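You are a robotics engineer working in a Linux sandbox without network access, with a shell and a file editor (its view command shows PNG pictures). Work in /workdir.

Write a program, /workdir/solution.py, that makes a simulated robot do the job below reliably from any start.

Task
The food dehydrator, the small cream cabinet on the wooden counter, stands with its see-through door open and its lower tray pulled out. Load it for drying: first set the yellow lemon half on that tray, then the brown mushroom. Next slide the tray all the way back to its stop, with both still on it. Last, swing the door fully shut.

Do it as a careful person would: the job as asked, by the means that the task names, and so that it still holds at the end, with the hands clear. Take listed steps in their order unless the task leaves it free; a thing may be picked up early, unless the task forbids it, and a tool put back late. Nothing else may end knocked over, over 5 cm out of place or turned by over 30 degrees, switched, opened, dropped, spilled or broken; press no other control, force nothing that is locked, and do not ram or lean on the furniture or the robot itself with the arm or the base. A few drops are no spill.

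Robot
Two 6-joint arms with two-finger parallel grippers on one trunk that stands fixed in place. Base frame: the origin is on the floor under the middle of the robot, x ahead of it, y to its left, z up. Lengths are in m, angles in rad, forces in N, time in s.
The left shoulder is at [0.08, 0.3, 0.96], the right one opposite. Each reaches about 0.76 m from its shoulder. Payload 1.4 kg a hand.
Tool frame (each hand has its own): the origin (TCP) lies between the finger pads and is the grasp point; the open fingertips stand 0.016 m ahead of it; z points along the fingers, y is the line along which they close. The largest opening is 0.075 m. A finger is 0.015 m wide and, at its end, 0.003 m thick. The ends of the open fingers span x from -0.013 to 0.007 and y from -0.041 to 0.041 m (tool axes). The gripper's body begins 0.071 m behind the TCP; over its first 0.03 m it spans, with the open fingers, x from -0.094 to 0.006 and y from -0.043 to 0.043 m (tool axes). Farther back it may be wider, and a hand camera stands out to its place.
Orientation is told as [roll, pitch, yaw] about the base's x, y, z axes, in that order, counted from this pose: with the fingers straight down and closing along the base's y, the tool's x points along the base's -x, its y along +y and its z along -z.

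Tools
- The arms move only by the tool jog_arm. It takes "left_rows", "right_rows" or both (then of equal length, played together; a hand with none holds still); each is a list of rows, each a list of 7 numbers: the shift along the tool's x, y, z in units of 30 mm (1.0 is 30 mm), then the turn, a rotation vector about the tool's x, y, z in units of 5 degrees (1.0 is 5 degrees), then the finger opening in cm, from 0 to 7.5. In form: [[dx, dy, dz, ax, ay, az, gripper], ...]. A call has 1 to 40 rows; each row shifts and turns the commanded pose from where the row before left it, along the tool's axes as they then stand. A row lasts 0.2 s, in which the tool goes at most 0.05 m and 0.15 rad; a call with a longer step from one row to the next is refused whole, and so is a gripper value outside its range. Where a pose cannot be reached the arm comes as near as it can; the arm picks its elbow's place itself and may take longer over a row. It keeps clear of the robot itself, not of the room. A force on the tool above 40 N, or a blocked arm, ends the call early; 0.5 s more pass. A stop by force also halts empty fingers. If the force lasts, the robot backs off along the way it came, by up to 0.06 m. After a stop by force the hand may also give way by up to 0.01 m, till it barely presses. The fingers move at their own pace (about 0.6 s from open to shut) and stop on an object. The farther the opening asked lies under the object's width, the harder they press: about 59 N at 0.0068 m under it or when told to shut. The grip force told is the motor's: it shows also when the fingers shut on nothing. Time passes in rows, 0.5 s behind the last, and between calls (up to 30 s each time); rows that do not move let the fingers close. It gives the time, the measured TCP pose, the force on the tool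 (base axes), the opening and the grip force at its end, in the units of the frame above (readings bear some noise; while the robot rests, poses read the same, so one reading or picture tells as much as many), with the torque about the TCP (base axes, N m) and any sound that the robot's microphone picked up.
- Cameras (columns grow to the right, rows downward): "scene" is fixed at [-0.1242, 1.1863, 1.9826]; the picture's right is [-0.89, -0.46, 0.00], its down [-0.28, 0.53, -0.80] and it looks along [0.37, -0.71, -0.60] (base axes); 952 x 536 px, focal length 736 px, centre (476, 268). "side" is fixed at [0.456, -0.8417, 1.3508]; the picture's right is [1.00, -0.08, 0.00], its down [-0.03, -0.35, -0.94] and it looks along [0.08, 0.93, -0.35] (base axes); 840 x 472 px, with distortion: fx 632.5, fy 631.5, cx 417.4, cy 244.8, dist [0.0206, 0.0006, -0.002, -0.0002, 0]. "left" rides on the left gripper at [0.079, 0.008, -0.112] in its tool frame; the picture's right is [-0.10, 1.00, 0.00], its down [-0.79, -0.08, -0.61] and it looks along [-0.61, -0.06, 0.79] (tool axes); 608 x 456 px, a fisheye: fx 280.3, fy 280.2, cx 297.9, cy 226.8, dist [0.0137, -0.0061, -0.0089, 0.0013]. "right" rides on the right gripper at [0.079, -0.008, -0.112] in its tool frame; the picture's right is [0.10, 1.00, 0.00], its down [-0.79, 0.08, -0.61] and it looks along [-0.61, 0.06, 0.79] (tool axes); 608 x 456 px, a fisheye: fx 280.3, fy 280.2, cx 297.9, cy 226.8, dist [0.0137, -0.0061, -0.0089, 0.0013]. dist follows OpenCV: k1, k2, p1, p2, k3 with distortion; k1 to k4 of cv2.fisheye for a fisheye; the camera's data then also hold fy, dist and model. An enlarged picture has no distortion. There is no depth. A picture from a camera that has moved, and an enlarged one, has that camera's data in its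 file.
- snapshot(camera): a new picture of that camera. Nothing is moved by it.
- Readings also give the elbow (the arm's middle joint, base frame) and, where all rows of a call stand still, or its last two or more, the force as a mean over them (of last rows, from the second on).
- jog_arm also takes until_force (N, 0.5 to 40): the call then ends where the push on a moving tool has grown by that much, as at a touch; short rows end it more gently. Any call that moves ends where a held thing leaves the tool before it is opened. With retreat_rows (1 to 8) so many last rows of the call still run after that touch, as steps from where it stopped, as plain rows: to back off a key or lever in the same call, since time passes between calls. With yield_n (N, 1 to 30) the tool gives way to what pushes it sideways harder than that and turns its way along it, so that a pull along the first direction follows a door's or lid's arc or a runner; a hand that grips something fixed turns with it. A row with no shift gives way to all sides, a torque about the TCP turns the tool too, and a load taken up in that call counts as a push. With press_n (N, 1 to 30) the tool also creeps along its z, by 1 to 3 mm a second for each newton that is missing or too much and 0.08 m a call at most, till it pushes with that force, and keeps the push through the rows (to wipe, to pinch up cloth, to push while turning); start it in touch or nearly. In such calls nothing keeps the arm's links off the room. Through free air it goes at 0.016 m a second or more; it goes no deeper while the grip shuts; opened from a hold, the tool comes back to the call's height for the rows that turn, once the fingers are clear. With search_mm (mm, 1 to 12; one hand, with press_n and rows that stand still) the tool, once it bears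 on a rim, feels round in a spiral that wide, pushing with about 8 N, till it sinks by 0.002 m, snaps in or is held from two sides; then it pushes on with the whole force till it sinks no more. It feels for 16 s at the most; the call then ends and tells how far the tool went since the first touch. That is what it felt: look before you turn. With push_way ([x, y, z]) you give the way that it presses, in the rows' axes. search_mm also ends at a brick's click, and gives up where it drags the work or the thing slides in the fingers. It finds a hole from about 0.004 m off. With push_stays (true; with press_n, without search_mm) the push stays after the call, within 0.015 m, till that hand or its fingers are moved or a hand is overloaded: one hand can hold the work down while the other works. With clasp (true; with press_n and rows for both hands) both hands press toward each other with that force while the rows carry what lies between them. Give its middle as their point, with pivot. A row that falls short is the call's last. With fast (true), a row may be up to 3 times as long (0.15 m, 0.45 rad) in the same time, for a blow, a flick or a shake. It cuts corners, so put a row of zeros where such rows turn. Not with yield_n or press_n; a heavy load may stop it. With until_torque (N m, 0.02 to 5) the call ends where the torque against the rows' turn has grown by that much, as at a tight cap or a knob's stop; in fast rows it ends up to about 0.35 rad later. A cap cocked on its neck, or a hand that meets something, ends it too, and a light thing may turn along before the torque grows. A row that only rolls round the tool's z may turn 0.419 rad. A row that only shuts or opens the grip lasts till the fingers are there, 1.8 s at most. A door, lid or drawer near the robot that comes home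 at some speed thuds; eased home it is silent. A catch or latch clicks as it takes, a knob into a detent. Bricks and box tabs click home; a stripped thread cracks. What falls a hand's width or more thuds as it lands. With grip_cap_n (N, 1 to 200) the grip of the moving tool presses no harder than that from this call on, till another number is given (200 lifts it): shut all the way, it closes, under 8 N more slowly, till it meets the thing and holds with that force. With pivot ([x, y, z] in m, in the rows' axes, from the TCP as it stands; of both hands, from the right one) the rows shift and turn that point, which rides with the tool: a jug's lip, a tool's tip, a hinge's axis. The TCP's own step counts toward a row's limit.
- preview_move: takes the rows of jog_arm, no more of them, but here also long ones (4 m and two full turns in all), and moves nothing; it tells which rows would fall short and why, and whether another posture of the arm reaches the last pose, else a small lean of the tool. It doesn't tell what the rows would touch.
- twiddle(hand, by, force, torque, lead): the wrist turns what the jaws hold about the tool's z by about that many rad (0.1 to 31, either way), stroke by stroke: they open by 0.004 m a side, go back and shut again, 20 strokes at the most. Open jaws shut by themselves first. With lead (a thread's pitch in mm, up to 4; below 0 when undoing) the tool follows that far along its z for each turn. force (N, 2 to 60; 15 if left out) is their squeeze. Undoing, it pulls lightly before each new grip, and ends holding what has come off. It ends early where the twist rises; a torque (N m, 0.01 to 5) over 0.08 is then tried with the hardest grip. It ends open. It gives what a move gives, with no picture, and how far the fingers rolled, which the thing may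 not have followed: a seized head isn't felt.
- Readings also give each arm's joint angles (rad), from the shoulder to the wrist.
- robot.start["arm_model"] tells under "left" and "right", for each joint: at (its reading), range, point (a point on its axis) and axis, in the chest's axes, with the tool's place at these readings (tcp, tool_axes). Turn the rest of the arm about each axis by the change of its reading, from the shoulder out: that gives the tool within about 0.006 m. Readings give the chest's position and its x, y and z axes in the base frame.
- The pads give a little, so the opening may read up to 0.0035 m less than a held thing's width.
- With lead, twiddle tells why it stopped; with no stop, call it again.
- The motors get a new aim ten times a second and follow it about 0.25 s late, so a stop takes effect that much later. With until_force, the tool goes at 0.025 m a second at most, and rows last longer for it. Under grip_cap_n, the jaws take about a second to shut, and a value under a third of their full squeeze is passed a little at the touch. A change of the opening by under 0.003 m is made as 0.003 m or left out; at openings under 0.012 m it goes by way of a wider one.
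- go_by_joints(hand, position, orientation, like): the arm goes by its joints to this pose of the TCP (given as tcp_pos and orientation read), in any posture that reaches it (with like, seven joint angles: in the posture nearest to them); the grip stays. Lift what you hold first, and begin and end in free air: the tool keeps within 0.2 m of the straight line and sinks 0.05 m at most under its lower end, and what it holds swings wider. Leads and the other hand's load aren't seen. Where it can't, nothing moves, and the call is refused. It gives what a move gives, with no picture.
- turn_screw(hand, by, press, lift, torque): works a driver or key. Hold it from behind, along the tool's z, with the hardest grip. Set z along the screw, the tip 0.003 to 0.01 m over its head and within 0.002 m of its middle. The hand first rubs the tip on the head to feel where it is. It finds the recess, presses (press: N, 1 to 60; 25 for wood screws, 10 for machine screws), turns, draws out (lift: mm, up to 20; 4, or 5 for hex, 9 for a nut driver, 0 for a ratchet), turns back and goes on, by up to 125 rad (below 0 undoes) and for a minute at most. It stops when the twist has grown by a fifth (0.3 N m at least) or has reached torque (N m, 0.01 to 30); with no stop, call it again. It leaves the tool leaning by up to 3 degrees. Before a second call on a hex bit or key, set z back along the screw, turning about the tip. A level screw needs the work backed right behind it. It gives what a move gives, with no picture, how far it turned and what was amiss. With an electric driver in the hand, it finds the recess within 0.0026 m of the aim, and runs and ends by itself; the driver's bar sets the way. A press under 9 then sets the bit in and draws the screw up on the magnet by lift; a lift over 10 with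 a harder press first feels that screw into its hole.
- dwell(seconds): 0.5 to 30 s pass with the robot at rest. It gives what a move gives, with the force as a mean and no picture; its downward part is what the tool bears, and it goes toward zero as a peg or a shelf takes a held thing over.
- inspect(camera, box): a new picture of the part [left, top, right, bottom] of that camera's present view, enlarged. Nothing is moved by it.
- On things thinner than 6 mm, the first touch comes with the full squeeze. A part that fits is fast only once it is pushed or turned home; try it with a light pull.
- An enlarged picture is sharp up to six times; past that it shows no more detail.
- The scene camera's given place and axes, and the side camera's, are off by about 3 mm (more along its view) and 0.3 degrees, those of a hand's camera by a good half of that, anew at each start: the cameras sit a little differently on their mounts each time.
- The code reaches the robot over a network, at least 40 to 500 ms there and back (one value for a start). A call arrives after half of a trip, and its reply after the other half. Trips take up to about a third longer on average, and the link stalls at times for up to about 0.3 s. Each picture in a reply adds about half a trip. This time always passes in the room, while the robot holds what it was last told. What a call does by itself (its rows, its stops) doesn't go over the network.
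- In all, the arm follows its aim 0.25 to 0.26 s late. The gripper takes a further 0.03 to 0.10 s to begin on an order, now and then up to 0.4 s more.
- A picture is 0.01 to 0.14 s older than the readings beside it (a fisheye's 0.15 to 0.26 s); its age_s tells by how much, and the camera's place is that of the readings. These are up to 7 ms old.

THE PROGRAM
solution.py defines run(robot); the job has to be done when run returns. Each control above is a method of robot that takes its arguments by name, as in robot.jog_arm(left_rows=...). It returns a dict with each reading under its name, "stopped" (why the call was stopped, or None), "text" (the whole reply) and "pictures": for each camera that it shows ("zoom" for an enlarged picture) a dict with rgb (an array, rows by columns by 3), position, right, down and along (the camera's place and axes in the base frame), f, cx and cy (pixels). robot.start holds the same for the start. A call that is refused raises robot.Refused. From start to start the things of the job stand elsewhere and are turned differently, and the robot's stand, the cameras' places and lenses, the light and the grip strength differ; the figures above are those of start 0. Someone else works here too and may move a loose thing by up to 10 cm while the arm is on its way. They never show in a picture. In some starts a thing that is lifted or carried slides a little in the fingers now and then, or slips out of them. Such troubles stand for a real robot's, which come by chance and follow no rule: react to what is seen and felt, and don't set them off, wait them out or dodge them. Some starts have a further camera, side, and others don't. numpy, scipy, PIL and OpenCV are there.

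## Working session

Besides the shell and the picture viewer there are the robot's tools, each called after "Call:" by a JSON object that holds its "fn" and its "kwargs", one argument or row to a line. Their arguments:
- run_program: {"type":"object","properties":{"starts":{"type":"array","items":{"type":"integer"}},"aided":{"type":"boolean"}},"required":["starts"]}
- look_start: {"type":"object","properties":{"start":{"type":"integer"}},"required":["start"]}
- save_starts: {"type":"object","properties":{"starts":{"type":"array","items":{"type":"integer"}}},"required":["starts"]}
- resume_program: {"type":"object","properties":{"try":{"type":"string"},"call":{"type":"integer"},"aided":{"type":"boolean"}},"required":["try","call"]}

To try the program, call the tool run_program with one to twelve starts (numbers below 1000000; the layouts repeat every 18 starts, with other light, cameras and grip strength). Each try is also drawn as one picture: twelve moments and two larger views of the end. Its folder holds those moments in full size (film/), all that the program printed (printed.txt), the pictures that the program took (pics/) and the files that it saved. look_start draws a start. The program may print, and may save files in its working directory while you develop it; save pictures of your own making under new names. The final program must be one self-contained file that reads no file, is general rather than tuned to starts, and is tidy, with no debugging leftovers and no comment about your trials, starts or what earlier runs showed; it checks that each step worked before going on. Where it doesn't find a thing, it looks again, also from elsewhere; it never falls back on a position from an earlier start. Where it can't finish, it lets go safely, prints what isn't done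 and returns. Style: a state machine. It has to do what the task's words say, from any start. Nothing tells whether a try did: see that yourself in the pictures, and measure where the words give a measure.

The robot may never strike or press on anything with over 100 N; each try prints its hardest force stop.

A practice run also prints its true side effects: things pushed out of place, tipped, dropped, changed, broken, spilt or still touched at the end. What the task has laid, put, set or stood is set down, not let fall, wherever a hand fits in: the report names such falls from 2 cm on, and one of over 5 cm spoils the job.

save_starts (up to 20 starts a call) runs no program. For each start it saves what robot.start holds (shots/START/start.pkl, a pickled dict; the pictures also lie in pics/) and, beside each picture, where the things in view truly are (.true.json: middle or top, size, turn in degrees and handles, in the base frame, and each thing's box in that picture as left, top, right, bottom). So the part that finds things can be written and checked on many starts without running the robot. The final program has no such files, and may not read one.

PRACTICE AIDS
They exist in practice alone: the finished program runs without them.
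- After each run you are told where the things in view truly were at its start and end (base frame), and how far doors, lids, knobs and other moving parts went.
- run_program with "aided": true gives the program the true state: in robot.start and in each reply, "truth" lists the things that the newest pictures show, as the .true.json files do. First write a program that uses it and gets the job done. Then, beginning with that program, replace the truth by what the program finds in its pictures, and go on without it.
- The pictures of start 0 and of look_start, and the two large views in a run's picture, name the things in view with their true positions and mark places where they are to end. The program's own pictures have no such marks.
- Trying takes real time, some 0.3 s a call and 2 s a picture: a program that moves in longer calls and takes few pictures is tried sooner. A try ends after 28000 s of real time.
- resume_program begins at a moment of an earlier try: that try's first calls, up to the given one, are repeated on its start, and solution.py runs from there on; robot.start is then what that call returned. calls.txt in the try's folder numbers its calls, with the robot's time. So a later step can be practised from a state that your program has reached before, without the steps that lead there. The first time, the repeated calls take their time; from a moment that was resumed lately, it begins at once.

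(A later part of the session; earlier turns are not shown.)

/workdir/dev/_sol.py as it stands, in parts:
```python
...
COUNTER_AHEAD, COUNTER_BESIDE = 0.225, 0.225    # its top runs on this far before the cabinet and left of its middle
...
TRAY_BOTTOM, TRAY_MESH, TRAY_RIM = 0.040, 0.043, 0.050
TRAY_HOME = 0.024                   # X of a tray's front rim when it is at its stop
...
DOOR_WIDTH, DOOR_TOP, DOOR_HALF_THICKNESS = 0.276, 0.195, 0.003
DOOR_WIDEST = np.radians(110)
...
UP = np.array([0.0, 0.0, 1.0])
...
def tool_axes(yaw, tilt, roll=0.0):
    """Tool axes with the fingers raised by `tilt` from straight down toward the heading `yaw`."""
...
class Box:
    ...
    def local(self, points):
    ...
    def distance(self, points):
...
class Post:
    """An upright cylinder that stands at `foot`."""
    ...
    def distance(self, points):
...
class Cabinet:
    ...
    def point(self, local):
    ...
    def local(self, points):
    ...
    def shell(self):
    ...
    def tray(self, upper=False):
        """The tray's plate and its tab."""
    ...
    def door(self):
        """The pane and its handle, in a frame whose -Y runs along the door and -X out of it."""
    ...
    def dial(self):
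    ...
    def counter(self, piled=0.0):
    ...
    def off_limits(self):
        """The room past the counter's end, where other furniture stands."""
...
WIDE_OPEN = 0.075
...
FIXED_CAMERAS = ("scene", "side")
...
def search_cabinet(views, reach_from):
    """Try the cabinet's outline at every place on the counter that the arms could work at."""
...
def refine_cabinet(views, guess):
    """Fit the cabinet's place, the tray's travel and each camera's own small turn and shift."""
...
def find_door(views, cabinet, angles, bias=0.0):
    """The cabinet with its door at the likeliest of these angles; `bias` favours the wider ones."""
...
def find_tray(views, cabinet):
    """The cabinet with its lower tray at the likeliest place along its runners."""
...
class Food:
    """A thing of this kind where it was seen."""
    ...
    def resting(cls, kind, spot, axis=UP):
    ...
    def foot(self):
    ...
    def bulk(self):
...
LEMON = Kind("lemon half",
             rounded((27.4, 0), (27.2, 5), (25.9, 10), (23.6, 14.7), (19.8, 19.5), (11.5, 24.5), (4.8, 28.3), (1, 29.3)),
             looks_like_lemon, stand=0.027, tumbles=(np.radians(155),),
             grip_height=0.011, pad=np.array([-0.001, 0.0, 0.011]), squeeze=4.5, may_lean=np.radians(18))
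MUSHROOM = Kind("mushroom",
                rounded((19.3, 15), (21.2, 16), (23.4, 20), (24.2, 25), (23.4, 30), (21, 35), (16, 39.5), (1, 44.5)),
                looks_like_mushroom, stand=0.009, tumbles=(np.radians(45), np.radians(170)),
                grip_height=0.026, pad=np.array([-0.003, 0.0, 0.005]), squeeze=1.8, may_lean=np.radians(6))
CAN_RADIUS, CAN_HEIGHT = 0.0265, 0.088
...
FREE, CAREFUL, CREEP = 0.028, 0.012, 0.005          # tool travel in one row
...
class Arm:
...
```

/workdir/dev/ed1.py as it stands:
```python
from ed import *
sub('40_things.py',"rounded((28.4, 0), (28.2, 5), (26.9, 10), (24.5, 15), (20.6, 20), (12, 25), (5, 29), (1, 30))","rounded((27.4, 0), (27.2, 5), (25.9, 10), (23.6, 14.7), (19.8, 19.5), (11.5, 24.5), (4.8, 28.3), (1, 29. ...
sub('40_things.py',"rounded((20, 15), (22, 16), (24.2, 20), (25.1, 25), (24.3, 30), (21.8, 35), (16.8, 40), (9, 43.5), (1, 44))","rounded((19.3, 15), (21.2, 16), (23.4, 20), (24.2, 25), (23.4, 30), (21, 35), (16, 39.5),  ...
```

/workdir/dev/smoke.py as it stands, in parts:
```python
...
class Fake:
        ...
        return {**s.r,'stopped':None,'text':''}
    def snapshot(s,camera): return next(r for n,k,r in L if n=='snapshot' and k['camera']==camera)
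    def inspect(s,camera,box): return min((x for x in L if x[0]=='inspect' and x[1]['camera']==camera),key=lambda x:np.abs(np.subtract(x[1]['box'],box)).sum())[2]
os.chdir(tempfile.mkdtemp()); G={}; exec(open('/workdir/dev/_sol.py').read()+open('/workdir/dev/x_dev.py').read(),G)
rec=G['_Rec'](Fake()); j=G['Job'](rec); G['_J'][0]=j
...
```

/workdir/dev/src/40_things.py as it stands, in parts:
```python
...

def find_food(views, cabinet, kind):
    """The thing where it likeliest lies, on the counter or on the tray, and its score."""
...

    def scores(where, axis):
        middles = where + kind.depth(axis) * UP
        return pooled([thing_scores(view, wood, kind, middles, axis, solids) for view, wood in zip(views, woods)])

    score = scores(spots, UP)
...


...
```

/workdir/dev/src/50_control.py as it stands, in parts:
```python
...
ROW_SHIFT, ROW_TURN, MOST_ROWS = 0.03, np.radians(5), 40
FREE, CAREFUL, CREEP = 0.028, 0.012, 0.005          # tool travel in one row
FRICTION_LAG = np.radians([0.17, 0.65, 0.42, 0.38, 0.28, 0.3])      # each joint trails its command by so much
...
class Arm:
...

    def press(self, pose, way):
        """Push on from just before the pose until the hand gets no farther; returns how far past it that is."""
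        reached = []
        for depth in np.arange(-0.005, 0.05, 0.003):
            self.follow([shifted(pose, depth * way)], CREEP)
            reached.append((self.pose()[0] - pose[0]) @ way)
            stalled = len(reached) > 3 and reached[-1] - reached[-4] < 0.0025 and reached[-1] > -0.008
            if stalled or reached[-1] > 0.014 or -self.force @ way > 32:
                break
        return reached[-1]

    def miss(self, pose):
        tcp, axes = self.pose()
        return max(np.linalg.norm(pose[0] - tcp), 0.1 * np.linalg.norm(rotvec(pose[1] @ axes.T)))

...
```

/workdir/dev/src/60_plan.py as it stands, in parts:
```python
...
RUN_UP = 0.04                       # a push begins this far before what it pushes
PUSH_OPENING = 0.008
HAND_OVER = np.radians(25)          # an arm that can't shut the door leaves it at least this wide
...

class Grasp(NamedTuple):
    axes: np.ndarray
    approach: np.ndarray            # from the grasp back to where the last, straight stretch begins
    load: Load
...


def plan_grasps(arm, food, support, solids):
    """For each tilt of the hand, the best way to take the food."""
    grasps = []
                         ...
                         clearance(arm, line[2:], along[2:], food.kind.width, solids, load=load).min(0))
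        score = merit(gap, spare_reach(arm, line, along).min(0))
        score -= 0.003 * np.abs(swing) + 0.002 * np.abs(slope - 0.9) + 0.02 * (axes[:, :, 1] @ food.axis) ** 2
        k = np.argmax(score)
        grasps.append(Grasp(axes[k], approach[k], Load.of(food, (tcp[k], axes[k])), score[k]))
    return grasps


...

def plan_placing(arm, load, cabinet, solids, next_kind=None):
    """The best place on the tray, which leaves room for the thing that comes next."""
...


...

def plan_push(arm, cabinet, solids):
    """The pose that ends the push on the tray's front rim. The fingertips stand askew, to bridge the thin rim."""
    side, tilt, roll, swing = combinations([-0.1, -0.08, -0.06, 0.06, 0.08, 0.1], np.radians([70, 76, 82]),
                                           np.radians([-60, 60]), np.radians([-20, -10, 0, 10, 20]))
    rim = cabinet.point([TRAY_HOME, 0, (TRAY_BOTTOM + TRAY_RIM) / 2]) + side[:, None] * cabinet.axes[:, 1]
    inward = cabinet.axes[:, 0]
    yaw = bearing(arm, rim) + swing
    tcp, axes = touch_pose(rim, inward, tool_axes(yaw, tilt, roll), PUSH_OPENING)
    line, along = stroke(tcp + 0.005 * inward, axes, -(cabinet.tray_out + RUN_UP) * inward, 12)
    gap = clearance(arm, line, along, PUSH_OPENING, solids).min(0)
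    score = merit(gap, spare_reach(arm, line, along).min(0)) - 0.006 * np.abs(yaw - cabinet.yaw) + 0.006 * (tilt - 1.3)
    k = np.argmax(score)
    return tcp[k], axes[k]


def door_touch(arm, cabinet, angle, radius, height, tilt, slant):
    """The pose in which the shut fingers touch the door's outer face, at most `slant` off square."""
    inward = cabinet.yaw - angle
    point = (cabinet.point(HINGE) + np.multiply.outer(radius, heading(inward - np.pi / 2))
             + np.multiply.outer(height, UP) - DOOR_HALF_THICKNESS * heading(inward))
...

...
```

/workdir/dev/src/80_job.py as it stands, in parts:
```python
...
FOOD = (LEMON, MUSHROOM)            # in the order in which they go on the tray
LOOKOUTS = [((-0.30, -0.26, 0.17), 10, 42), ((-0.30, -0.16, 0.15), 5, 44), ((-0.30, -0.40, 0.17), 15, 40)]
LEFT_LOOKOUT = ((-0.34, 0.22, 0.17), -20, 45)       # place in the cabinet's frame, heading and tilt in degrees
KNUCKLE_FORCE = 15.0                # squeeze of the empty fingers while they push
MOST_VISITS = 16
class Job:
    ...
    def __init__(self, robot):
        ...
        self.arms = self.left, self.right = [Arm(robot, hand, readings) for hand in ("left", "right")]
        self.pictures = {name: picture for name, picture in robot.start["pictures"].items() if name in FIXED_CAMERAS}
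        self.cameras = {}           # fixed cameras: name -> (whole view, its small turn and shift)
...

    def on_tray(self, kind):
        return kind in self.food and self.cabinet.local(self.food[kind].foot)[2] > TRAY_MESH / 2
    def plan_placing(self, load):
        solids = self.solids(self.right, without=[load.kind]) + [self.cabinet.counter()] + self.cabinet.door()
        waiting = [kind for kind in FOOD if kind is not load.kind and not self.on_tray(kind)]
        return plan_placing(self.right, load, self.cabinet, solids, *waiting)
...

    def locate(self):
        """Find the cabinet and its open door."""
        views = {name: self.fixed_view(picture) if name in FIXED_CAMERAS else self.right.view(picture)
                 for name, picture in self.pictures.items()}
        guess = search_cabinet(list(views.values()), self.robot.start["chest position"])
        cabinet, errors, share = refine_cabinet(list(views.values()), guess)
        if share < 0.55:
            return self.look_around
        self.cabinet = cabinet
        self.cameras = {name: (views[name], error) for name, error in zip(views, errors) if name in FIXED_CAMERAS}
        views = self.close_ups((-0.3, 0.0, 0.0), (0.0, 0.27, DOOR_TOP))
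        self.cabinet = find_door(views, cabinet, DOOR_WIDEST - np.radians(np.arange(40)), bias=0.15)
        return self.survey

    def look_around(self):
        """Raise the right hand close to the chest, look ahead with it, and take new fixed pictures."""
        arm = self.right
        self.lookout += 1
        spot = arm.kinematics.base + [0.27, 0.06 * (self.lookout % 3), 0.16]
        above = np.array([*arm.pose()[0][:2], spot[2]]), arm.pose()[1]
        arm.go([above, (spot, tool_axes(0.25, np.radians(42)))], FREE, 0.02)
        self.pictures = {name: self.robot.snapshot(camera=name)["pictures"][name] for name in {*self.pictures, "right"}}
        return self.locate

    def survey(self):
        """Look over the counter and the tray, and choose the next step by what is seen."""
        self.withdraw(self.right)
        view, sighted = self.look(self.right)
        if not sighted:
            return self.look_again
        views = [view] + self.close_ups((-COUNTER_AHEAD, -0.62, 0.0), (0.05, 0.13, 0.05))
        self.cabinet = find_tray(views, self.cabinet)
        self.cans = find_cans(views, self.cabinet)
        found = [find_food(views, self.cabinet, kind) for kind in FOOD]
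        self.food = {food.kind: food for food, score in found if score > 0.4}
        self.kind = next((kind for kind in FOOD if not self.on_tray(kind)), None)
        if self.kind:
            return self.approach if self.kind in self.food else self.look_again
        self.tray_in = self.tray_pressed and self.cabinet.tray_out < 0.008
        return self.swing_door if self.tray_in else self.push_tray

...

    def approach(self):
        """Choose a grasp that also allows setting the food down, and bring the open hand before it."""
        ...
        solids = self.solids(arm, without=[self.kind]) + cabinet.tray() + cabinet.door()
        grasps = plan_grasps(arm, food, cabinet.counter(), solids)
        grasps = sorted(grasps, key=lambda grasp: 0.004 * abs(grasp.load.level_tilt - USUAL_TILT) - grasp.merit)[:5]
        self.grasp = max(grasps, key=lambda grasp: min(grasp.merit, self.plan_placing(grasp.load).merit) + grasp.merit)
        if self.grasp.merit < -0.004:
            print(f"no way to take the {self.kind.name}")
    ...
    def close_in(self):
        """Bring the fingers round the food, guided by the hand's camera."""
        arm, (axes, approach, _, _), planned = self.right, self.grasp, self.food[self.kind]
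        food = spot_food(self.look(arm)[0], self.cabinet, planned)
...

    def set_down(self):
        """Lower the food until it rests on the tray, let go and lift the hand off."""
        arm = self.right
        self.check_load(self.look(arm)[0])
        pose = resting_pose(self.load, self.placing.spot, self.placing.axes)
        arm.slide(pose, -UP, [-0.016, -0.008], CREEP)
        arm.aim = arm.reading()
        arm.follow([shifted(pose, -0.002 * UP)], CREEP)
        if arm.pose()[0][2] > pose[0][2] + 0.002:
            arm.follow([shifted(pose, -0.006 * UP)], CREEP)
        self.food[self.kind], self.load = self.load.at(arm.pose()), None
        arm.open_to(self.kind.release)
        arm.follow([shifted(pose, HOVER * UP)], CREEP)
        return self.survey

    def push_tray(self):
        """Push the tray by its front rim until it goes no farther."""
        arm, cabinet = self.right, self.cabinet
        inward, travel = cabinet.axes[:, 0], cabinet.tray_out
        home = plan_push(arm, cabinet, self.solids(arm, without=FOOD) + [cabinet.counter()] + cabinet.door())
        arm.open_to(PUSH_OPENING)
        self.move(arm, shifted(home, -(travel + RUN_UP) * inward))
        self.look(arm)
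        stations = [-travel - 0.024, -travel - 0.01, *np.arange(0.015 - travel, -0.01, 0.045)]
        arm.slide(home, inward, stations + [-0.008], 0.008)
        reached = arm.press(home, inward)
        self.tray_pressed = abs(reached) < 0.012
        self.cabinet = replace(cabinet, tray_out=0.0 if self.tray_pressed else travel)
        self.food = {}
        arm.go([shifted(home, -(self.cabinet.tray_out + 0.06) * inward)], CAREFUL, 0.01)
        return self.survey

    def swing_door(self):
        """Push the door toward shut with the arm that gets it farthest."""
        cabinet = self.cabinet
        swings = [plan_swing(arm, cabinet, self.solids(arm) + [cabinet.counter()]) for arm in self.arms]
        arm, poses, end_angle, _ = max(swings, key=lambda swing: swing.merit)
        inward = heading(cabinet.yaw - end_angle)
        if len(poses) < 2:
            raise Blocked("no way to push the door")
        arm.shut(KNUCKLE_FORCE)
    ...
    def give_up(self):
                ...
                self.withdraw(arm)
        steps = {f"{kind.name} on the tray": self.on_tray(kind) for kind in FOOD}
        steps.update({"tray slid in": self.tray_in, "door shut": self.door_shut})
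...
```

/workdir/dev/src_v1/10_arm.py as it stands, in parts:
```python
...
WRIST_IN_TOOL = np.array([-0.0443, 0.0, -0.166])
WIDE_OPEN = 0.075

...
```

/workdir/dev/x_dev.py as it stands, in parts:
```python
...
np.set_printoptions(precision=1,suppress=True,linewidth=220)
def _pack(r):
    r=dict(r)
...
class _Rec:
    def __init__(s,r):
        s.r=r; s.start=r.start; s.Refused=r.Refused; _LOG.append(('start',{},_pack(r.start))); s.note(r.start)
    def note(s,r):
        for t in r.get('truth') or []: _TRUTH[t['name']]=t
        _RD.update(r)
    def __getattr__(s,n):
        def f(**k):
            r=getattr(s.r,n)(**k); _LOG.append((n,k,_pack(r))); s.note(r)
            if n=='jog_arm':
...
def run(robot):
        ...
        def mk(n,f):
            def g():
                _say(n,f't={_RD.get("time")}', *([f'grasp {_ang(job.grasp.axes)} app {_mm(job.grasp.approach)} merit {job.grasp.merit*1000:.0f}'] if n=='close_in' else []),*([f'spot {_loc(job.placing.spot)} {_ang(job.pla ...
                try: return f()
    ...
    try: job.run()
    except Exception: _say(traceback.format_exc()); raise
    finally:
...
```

```bash
cd /workdir/dev && cat > t_grasp.py <<'E'
from lib import *
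class R: pass
for s in range(18):
    st,th=load(s); T=true_cab(th); r=R(); r.start=st; rd=dict(st); arm=Arm(r,'right',rd)
    cans=[Post(np.array(th[n]['centre'][:2]+[.9]),CAN_RADIUS,CAN_HEIGHT) for n in th if ' can' in n]
    fixed=T.shell()+T.tray(True)+[T.dial()]+T.off_limits()+cans+T.tray()+T.door()
    F={k:Food.resting(k,np.array(th[k.name]['centre'][:2]+[.9])) for k in FOOD}
    for k in FOOD:
        g=plan_grasps(arm,F[k],T.counter(),fixed+([F[MUSHROOM].bulk()] if k is LEMON else []))
        print(s,k.name[:3],(T.local(F[k].foot)[:2]*1000).round(),' '.join(f'{x.merit*1000:3.0f}' for x in g[8:]))
print(np.arange(20,76,2.5)[8:])
E
python3 t_grasp.py
```

```text
0 lem [-132. -164.]  23  23  23  23  23  23  23  23  23  23  23  23  23  23  23
0 mus [ -36. -312.]   7  24  24  24  24  24  16   9   2  -6 -13 -20 -27 -34 -41
1 lem [ -72. -156.] -28 -13  -8  -3   2   3   0  -3 -10 -11 -11 -12 -14 -16 -18
1 mus [-180. -178.]  24  24  24  24  24  24  24  24  24  24  24  24  24  24  24
2 lem [ -74. -348.]  24  24  24  24  21  13   6  -1  -6  -7  -8  -9 -11 -13 -15
2 mus [-197. -433.]  24  24  24  24  24  24  24  24  24  24  24  24  24  24  24
3 lem [-169. -140.]  24  24  24  24  24  24  24  24  24  24  24  24  24  24  24
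3 mus [-194. -267.]  24  24  24  24  24  24  24  24  24  24  24  24  24  24  24
4 lem [-140. -300.]  24  24  24  24  24  24  24  24  24  24  24  24  24  24  24
4 mus [ -36. -316.]   7  24  24  24  24  24  16   9   2  -6 -13 -20 -27 -34 -41
5 lem [-104. -209.]  24  24  24  24  24  23  23  23  23  23  23  22  21  18  15
5 mus [-152. -378.]  24  24  24  24  24  24  24  24  24  24  24  24  24  24  24
6 lem [-135. -252.]  24  24  24  24  24  24  24  24  24  24  24  24  24  24  24
6 mus [ -73. -360.]  24  24  24  24  24  24  16   9   2  -6 -13 -16 -18 -20 -22
7 lem [ -92. -260.]  24  24  24  24  24  23  19  15  13  13  12  10   9   7   4
7 mus [-189. -421.]  24  24  24  24  24  24  24  24  24  24  24  24  24  24  24
8 lem [-140.  -65.]  -3  -3  -2  -2  -0   1   2   4   5   6   8   9  10  11  13
8 mus [-189. -276.]  23  23  23  24  24  24  24  24  24  24  24  24  24  24  24
9 lem [ -46. -403.]  23  23  23  23  19  12   5  -3 -10 -17 -25 -32 -39 -43 -46
9 mus [-192. -424.]  24  24  24  24  24  24  24  24  24  24  24  24  24  24  24
10 lem [-143. -294.]  24  24  24  24  24  24  24  24  24  24  24  24  24  24  24
10 mus [ -41. -382.]  23  23  23  23  23  23  16   9   2  -6 -13 -20 -27 -34 -41
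11 lem [-170.  -60.]  23  23  23  23  23  24  24  24  24  24  24  24  24  24  24
11 mus [ -83. -156.]   5   5   2  -1  -3  -4  -5  -5  -5  -6  -8  -9  -9 -10 -11
12 lem [-167. -323.]  24  24  24  24  24  24  24  24  24  24  24  24  24  24  24
12 mus [ -37. -348.]   8  24  24  24  24  24  16   9   2  -6 -13 -20 -27 -34 -41
13 lem [ -62. -276.]  24  24  24  24  20  13   5  -2 -10 -17 -22 -23 -25 -26 -29
13 mus [ -49. -405.]  21  22  22  22  22  22  15   8   1  -6 -13 -20 -27 -34 -41
14 lem [-186. -335.]  24  24  24  24  24  24  24  24  24  24  24  24  24  24  24
14 mus [ -67. -389.]  24  24  24  24  24  24  16   9   2  -6 -13 -20 -24 -26 -29
15 lem [ -37. -199.]  -4  14  24  24  20  13   5  -2 -10 -17 -25 -32 -39 -47 -54
15 mus [ -71. -335.]  15  22  22  22  22  22  15   8   1  -6 -13 -17 -19 -21 -24
16 lem [-176. -218.]  24  24  24  24  24  24  24  24  24  24  24  24  24  24  24
16 mus [-146. -374.]  24  24  24  24  24  24  24  24  24  24  24  24  24  24  24
17 lem [ -80. -259.]  24  24  24  24  22  16   9   4   0  -0  -1  -3  -4  -6  -8
17 mus [ -39. -499.] -50 -33 -24 -18 -10  -5  -3   2  -0  -7 -14 -21 -28 -34 -41
[40.  42.5 45.  47.5 50.  52.5 55.  57.5 60.  62.5 65.  67.5 70.  72.5 75. ]
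```

```bash
cd /workdir/dev && python3 - <<'E'
from ed import *
# --- planning: camera must see over the counter; flat, square push
sub('10_arm.py','WIDE_OPEN = 0.075','CAMERA_IN_TOOL = np.array([0.079, 0.0, -0.112])\nWIDE_OPEN = 0.075')
sub('60_plan.py','''        score = merit(gap, spare_reach(arm, line, along).min(0))
        score -= 0.003 * np.abs(swing)''','''        eye_height = (tcp + axes @ CAMERA_IN_TOOL)[:, 2] - food.foot[2]
        score = merit(np.minimum(gap, 1.5 * (eye_height - 0.003)), spare_reach(arm, line, along).min(0))
        score -= 0.003 * np.abs(swing)''')
sub('60_plan.py','"""For each tilt of the hand, the best way to take the food."""','"""For each tilt of the hand, the best way to take the food, with the hand\'s camera looking on."""')
sub('60_plan.py','PUSH_OPENING = 0.008','PUSH_OPENING = 0.005')
between('60_plan.py','def plan_push','def door_touch','''def plan_push(arm, cabinet, solids):
    """The pose that ends the push on the tray's front rim.

    One fingertip stands over the other, so that one of them meets the thin rim flat on. The wrist
    is as nearly behind them as can be, or it would give way.
    """
    side, tilt, roll, yaw = combinations([-0.095, -0.075, -0.055, 0.055, 0.075], np.radians([70, 74, 78, 82]),
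                                         np.radians([-90, 90]), np.radians(np.arange(-20, 41, 5)))
    rim = cabinet.point([TRAY_HOME, 0, (TRAY_BOTTOM + TRAY_RIM) / 2]) + side[:, None] * cabinet.axes[:, 1]
    inward = cabinet.axes[:, 0]
    tcp, axes = touch_pose(rim, inward, tool_axes(cabinet.yaw + yaw, tilt, roll), PUSH_OPENING)
    line, along = stroke(tcp + 0.005 * inward, axes, -(cabinet.tray_out + RUN_UP) * inward, 12)
    gap = clearance(arm, line, along, PUSH_OPENING, solids).min(0)
    lever = np.linalg.norm(np.cross(axes @ WRIST_IN_TOOL, inward), axis=-1)
    k = np.argmax(merit(gap + 0.006, spare_reach(arm, line, along).min(0)) - 0.2 * lever)
    return tcp[k], axes[k]


''')
sub('50_control.py','FREE, CAREFUL, CREEP = 0.028, 0.012, 0.005          # tool travel in one row','FREE, CAREFUL, CREEP, GLIDE = 0.028, 0.012, 0.005, 0.003        # tool travel in one row')
between('50_control.py','    def press','    def miss','''    def press(self, pose, way):
        """Push on from just before the pose until the hand is held back; returns how far past the pose that is."""
        least_lag = np.inf
        for depth in np.arange(-0.006, 0.04, 0.002):
            self.follow([shifted(pose, depth * way)], GLIDE)
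            reached = (self.pose()[0] - pose[0]) @ way
            least_lag = min(least_lag, depth - reached)
            held_back = depth - reached > least_lag + 0.0035 and reached > -0.007
            if held_back or reached > 0.014 or -self.force @ way > 30:
                break
        return reached

''')
E
cat > t_push.py <<'E'
from lib import *
class R: pass
for s in range(18):
    st,th=load(s); T=true_cab(th); r=R(); r.start=st; rd=dict(st); arm=Arm(r,'right',rd)
    cans=[Post(np.array(th[n]['centre'][:2]+[.9]),CAN_RADIUS,CAN_HEIGHT) for n in th if ' can' in n]
    fixed=T.shell()+T.tray(True)+[T.dial(),T.counter()]+T.off_limits()+cans+T.door()
    p,A=plan_push(arm,T,fixed); line,al=stroke(p[None]+[.005,0,0],A[None],np.array([-.2,0,0]),12)
    print(s,(T.origin*1000).round()[:2],(T.local(p)*1000).round(),'yaw %.0f tilt %.0f'%(np.degrees(np.arctan2(A[1,2],A[0,2])),np.degrees(np.arccos(-A[2,2]))),'wrist',(A@WRIST_IN_TOOL*1000).round(),'gap %.0f spare %.0f'%(1000*clearance(arm,line,al,.005,fixed).min(),1000*arm.kinematics.solve(line,al).spare.min()),'cam',(T.local(p+A@CAMERA_IN_TOOL)*1000).round())
E
python3 t_push.py
```

```text
0 [720.  30.] [   6. -102.   47.] yaw 15 tilt 82 wrist [-170.    0.   23.] gap 13 spare 59 cam [ -81. -207.   63.]
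1 [770. -20.] [   6. -102.   47.] yaw 15 tilt 82 wrist [-170.    0.   23.] gap 13 spare 30 cam [ -81. -207.   63.]
2 [720.  30.] [   6. -102.   47.] yaw 15 tilt 82 wrist [-170.    0.   23.] gap 13 spare 59 cam [ -81. -207.   63.]
3 [720. -20.] [   6. -102.   47.] yaw 15 tilt 82 wrist [-170.    0.   23.] gap 13 spare 65 cam [ -81. -207.   63.]
4 [720.  30.] [   6. -102.   47.] yaw 15 tilt 82 wrist [-170.    0.   23.] gap 13 spare 59 cam [ -81. -207.   63.]
5 [720. 130.] [   6. -103.   47.] yaw 20 tilt 82 wrist [-170.  -15.   23.] gap 12 spare 19 cam [ -71. -215.   63.]
6 [670.  30.] [   6. -102.   47.] yaw 15 tilt 82 wrist [-170.    0.   23.] gap 13 spare 64 cam [ -81. -207.   63.]
7 [720. -70.] [   6. -102.   47.] yaw 15 tilt 82 wrist [-170.    0.   23.] gap 13 spare 57 cam [ -81. -207.   63.]
8 [720. -20.] [   6. -102.   47.] yaw 15 tilt 82 wrist [-170.    0.   23.] gap 13 spare 65 cam [ -81. -207.   63.]
9 [670.  80.] [   6. -102.   47.] yaw 15 tilt 82 wrist [-170.    0.   23.] gap 13 spare 77 cam [ -81. -207.   63.]
10 [670.  30.] [   6. -102.   47.] yaw 15 tilt 82 wrist [-170.    0.   23.] gap 13 spare 64 cam [ -81. -207.   63.]
11 [670. -20.] [  6. -88.  47.] yaw -15 tilt 82 wrist [-170.   -0.   23.] gap 13 spare 47 cam [-81.  17.  63.]
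12 [720.  30.] [   6. -102.   47.] yaw 15 tilt 82 wrist [-170.    0.   23.] gap 13 spare 59 cam [ -81. -207.   63.]
13 [670.  80.] [   6. -102.   47.] yaw 15 tilt 82 wrist [-170.    0.   23.] gap 13 spare 77 cam [ -81. -207.   63.]
14 [720.  30.] [   6. -102.   47.] yaw 15 tilt 82 wrist [-170.    0.   23.] gap 13 spare 59 cam [ -81. -207.   63.]
15 [720.  30.] [   6. -102.   47.] yaw 15 tilt 82 wrist [-170.    0.   23.] gap 13 spare 59 cam [ -81. -207.   63.]
16 [770. -20.] [   6. -102.   47.] yaw 15 tilt 82 wrist [-170.    0.   23.] gap 13 spare 30 cam [ -81. -207.   63.]
17 [720. -20.] [   6. -102.   47.] yaw 15 tilt 82 wrist [-170.    0.   23.] gap 13 spare 65 cam [ -81. -207.   63.]
```

```bash
cd /workdir/dev && python3 - <<'E'
from ed import *
sub('60_plan.py','''spare_reach(arm, line, along).min(0)) - 0.2 * lever)''','''spare_reach(arm, line, along).min(0)) - 0.2 * lever - 0.03 * np.abs(side))''')
sub('60_plan.py','[-0.095, -0.075, -0.055, 0.055, 0.075]','[-0.095, -0.075, -0.06, 0.06, 0.075]')
# cans are not food
sub('40_things.py','def find_food(views, cabinet, kind):','def find_food(views, cabinet, kind, cans):')
sub('40_things.py','''        return pooled([thing_scores(view, wood, kind, middles, axis, solids) for view, wood in zip(views, woods)])
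''','''        score = pooled([thing_scores(view, wood, kind, middles, axis, solids) for view, wood in zip(views, woods)])
        return score - 0.2 * np.any([can.distance(middles) < 0.01 for can in cans], 0)
''')
between('80_job.py','LOOKOUTS =','KNUCKLE_FORCE','''# Where the hands wait and look from: a place in the cabinet's frame, then heading and tilt in degrees.
LOOKOUTS = [((-0.30, -0.26, 0.17), 10, 42), ((-0.28, -0.12, 0.14), 5, 44), ((-0.30, -0.40, 0.17), 15, 40)]
INTO_CABINET = 1                    # the lookout that shows the whole tray when it is in
LEFT_LOOKOUT = ((-0.34, 0.22, 0.17), -20, 45)
''')
between('80_job.py','        self.pictures = {name','    def run','''        self.watching = [name for name in robot.start["pictures"] if name in FIXED_CAMERAS]
        self.cameras = {}           # fixed cameras: name -> (whole view, its small turn and shift)
        self.cabinet = self.cans = None
        self.food = {}              # kind -> where it lies, as long as it could be in an arm's way
        self.on_tray = dict.fromkeys(FOOD, False)
        self.lookout = self.vain_looks = self.presses = 0
        self.tried = Counter()      # how often each kind has been gone for at each tilt of the hand
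        self.kind = self.grasp = self.load = self.placing = None
        self.tray_in = self.door_shut = False

''')
between('80_job.py','    def on_tray','    def plan_placing','')
sub('80_job.py','not self.on_tray(kind)]','not self.on_tray[kind]]')
between('80_job.py','    def locate','    def approach','''    def locate(self):
        """Find the cabinet and its open door."""
        views = {name: self.fixed_view(self.robot.snapshot(camera=name)["pictures"][name]) if name in FIXED_CAMERAS
                 else self.right.view(self.right.snapshot()) for name in self.watching}
        guess = self.cabinet or search_cabinet(list(views.values()), self.robot.start["chest position"])
        cabinet, errors, share = refine_cabinet(list(views.values()), guess)
        if share < 0.55:
            return self.survey if self.cabinet else self.look_around
        self.cabinet = cabinet
        self.cameras = {name: (views[name], error) for name, error in zip(views, errors) if name in FIXED_CAMERAS}
        views = self.close_ups((-0.3, 0.0, 0.0), (0.0, 0.27, DOOR_TOP))
        self.cabinet = find_door(views, cabinet, DOOR_WIDEST - np.radians(np.arange(40)), bias=0.15)
        return self.survey

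    def look_around(self):
        """Raise the right hand close to the chest, so that its camera can help to find the cabinet."""
        arm = self.right
        self.lookout += 1
        spot = arm.kinematics.base + [0.27, 0.06 * (self.lookout % 3), 0.16]
        above = np.array([*arm.pose()[0][:2], spot[2]]), arm.pose()[1]
        arm.go([above, (spot, tool_axes(0.25, np.radians(42)))], FREE, 0.02)
        self.watching = sorted({*self.watching, "right"})
        return self.locate

    def survey(self):
        """Look over the counter and the tray, and choose the next step by what is seen."""
        self.withdraw(self.right)
        view, sighted = self.look(self.right)
        if not sighted:
            return self.look_again
        views = [view] + self.close_ups((-COUNTER_AHEAD, -0.62, 0.0), (0.05, 0.13, 0.05))
        self.cabinet = find_tray(views, self.cabinet)
        self.cans = find_cans(views, self.cabinet)
        seen = [kind for kind in FOOD if self.find(views, kind)]
        self.kind = next((kind for kind in FOOD if not self.on_tray[kind]), None)
        if len(seen) < len(FOOD) and (self.vain_looks < len(LOOKOUTS) or self.kind not in [*seen, None]):
            return self.look_again
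        self.vain_looks = 0
        if self.kind:
            return self.approach if self.cabinet.tray_out > LOADING_TRAVEL else self.give_up
        self.tray_in = self.presses > 0 and self.cabinet.tray_out < 0.003 * self.presses
        return self.swing_door if self.tray_in else self.push_tray

    def look_again(self):
        """Go to the next lookout and begin the search anew."""
        self.lookout += 1
        self.vain_looks += 1
        self.withdraw(self.right)
        return self.locate

''')
sub('80_job.py','KNUCKLE_FORCE =','LOADING_TRAVEL = 0.08               # the tray has to be out this far to be loaded\nKNUCKLE_FORCE =')
sub('80_job.py','    def plan_placing','''    def find(self, views, kind):
        """Note where this food is; returns whether it was seen. It takes more to believe that it has left the tray."""
        food, score = find_food(views, self.cabinet, kind, self.cans)
        on_tray = self.cabinet.local(food.foot)[2] > TRAY_MESH / 2
        if score < (0.55 if self.on_tray[kind] and not on_tray else 0.4):
            return False
        self.food[kind], self.on_tray[kind] = food, on_tray
        return True

    def plan_placing''')
between('80_job.py','        grasps = plan_grasps','        if self.grasp.merit < -0.004','''
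        def worth(grasp):
            return grasp.merit - 0.004 * abs(grasp.tilt - USUAL_TILT) - 0.003 * self.tried[self.kind, grasp.tilt]

        grasps = sorted(plan_grasps(arm, food, cabinet.counter(), solids), key=worth)[-5:]
        self.grasp = max(grasps, key=lambda grasp: worth(grasp) + min(grasp.merit, self.plan_placing(grasp.load).merit))
        self.tried[self.kind, self.grasp.tilt] += 1
''')
sub('60_plan.py','''class Grasp(NamedTuple):
''','''class Grasp(NamedTuple):
    tilt: float
''')
sub('60_plan.py','Grasp(axes[k], approach','Grasp(tilt, axes[k], approach')
sub('80_job.py','''        arm, (axes, approach, _, _), planned = self.right, self.grasp, self.food[self.kind]''','''        arm, axes, approach, planned = self.right, self.grasp.axes, self.grasp.approach, self.food[self.kind]''')
between('80_job.py','    def set_down','    def swing_door','''    def set_down(self):
        """Lower the food to the tray without pressing it on, which would tip it; let go and lift the hand off."""
        arm = self.right
        self.check_load(self.look(arm)[0])
        pose = resting_pose(self.load, self.placing.spot, self.placing.axes)
        arm.slide(pose, -UP, [-0.016, -0.008], CREEP)
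        for _ in range(2):
            arm.aim = arm.reading()
            arm.follow([shifted(pose, 0.001 * UP)], GLIDE)
            if arm.pose()[0][2] < pose[0][2] + 0.004:
                break
        self.food[self.kind], self.load = self.load.at(arm.pose()), None
        self.on_tray[self.kind] = True
        arm.open_to(self.kind.release)
        arm.follow([shifted(pose, HOVER * UP)], CREEP)
        return self.survey

    def push_tray(self):
        """Push the tray by its front rim, slowly so that the food stays as it is, until it goes no farther."""
        arm, cabinet = self.right, self.cabinet
        inward, travel = cabinet.axes[:, 0], max(cabinet.tray_out, 0.0)
        home = plan_push(arm, cabinet, self.solids(arm, without=FOOD) + [cabinet.counter()] + cabinet.door())
        arm.open_to(PUSH_OPENING)
        self.move(arm, shifted(home, -(travel + RUN_UP) * inward))
        self.look(arm)
        arm.slide(home, inward, [-travel - 0.022, -travel - 0.011], CREEP)
        for depth in [*np.arange(0.015 - travel, -0.03, 0.06), -0.008]:
            arm.follow([shifted(home, depth * inward)], GLIDE)
            if abs(arm.pose()[0][2] - home[0][2]) > 0.008:
                print("the fingertips have slipped off the tray's rim")
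                break
        else:
            depth = arm.press(home, inward)
            self.presses += abs(depth) < 0.012
        self.cabinet, self.food = replace(cabinet, tray_out=max(-depth, 0.0)), {}
        arm.go([shifted(home, (depth - 0.06) * inward)], CAREFUL, 0.01)
        arm.open_to(WIDE_OPEN)
        self.lookout = INTO_CABINET
        self.withdraw(arm)
        return self.locate

''')
sub('80_job.py','self.on_tray(kind) for kind in FOOD}','self.on_tray[kind] for kind in FOOD}')
# harness
sub('x_dev.py',"except Exception: _say(traceback.format_exc()); raise","except Exception: _say(traceback.format_exc()); print('CRASH')")
sub('x_dev.py',"s.r=r; s.start=r.start; s.Refused=r.Refused; _LOG.append(('start',{},_pack(r.start))); s.note(r.start)",
"""s.r=r; s.start=r.start; s.Refused=r.Refused
        if 'arm_model' not in s.start:
            s.start={**r.dwell(seconds=0.5),**_MODEL,'pictures':{'scene':None,'side':None}}
            try: r.snapshot(camera='side')
            except r.Refused: del s.start['pictures']['side']
            _LOG.append(('start',{},{**s.start,'pictures':{}})); s.note(s.start); return
        _LOG.append(('start',{},_pack(r.start))); s.note(r.start)""")
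import pickle
st=pickle.load(open('/workdir/shots/0/start.pkl','rb'))
print([pickle.load(open(f'/workdir/shots/{i}/start.pkl','rb'))['chest position'] for i in (0,3,7)])
sub('x_dev.py','def _pack(r)',f"_MODEL={ {k:st[k] for k in ('arm_model','chest position')}!r}\ndef _pack(r)")
sub('x_dev.py',"""if any(w""" if False else "_say(n,f't={_RD.get(\"time\")}',","_say(n,f't={_RD.get(\"time\")}','mt',_TRUTH.get('mushroom',{}).get('tilt'),")
sub('smoke.py',"""    def snapshot(s,camera): return next(r for n,k,r in L if n=='snapshot' and k['camera']==camera)""","""    def snapshot(s,camera): return st if camera in('scene','side','left') else next(r for n,k,r in L if n=='snapshot' and k['camera']==camera)""")
E
./mk.sh x_dev.py && python3 smoke.py 014_start1 2>&1 | tail -32; grep -n "" ../runs/014_start0/calls.txt | sed -n '96,100p' | cut -c1-150
```

```text
[[-0.0, 0.0, 0.96], [-0.0001, 0.0001, 0.96], [-0.0001, -0.0001, 0.9598]]
built
    find_door #4 108.0 true 108.0
    find_tray #8 160 true 0.16
    find_cans #8 [[-117.0, -324.0], [-111.0, -402.0], [-135.0, -630.0]]
    find_food #8 lemon half [ -71.3 -155.5   13.8] tilt 0 score 0.73 true [ -72. -156.   15.] tilt 0
    find_food #8 mushroom [-179.3 -177.    21.9] tilt 0 score 0.60 true [-180. -178.   22.] tilt 0
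    find_door #101 108.0 true 108.0
locate -> survey 3.4s
survey -> approach 7.2s
approach -> close_in 6.3s
close_in -> survey 0.1s
take -> carry 0.0s
carry -> set_down 3.9s
set_down -> survey 0.1s
approach -> close_in 5.5s
close_in -> take 0.1s
take -> carry 0.0s
recover -> carry 0.0s
carry -> set_down 3.6s
set_down -> survey 0.1s
push_tray -> locate 5.1s
swing_door -> check_door 5.3s
check_door -> swing_door 1.5s
Not done: tray slid in, door shut
give_up -> None 0.0s
96:96 227.5 s inspect
97:97 237.1 s jog_arm
98:98 243.1 s jog_arm
99:99 244.3 s jog_arm
100:100 244.5 s snapshot
```

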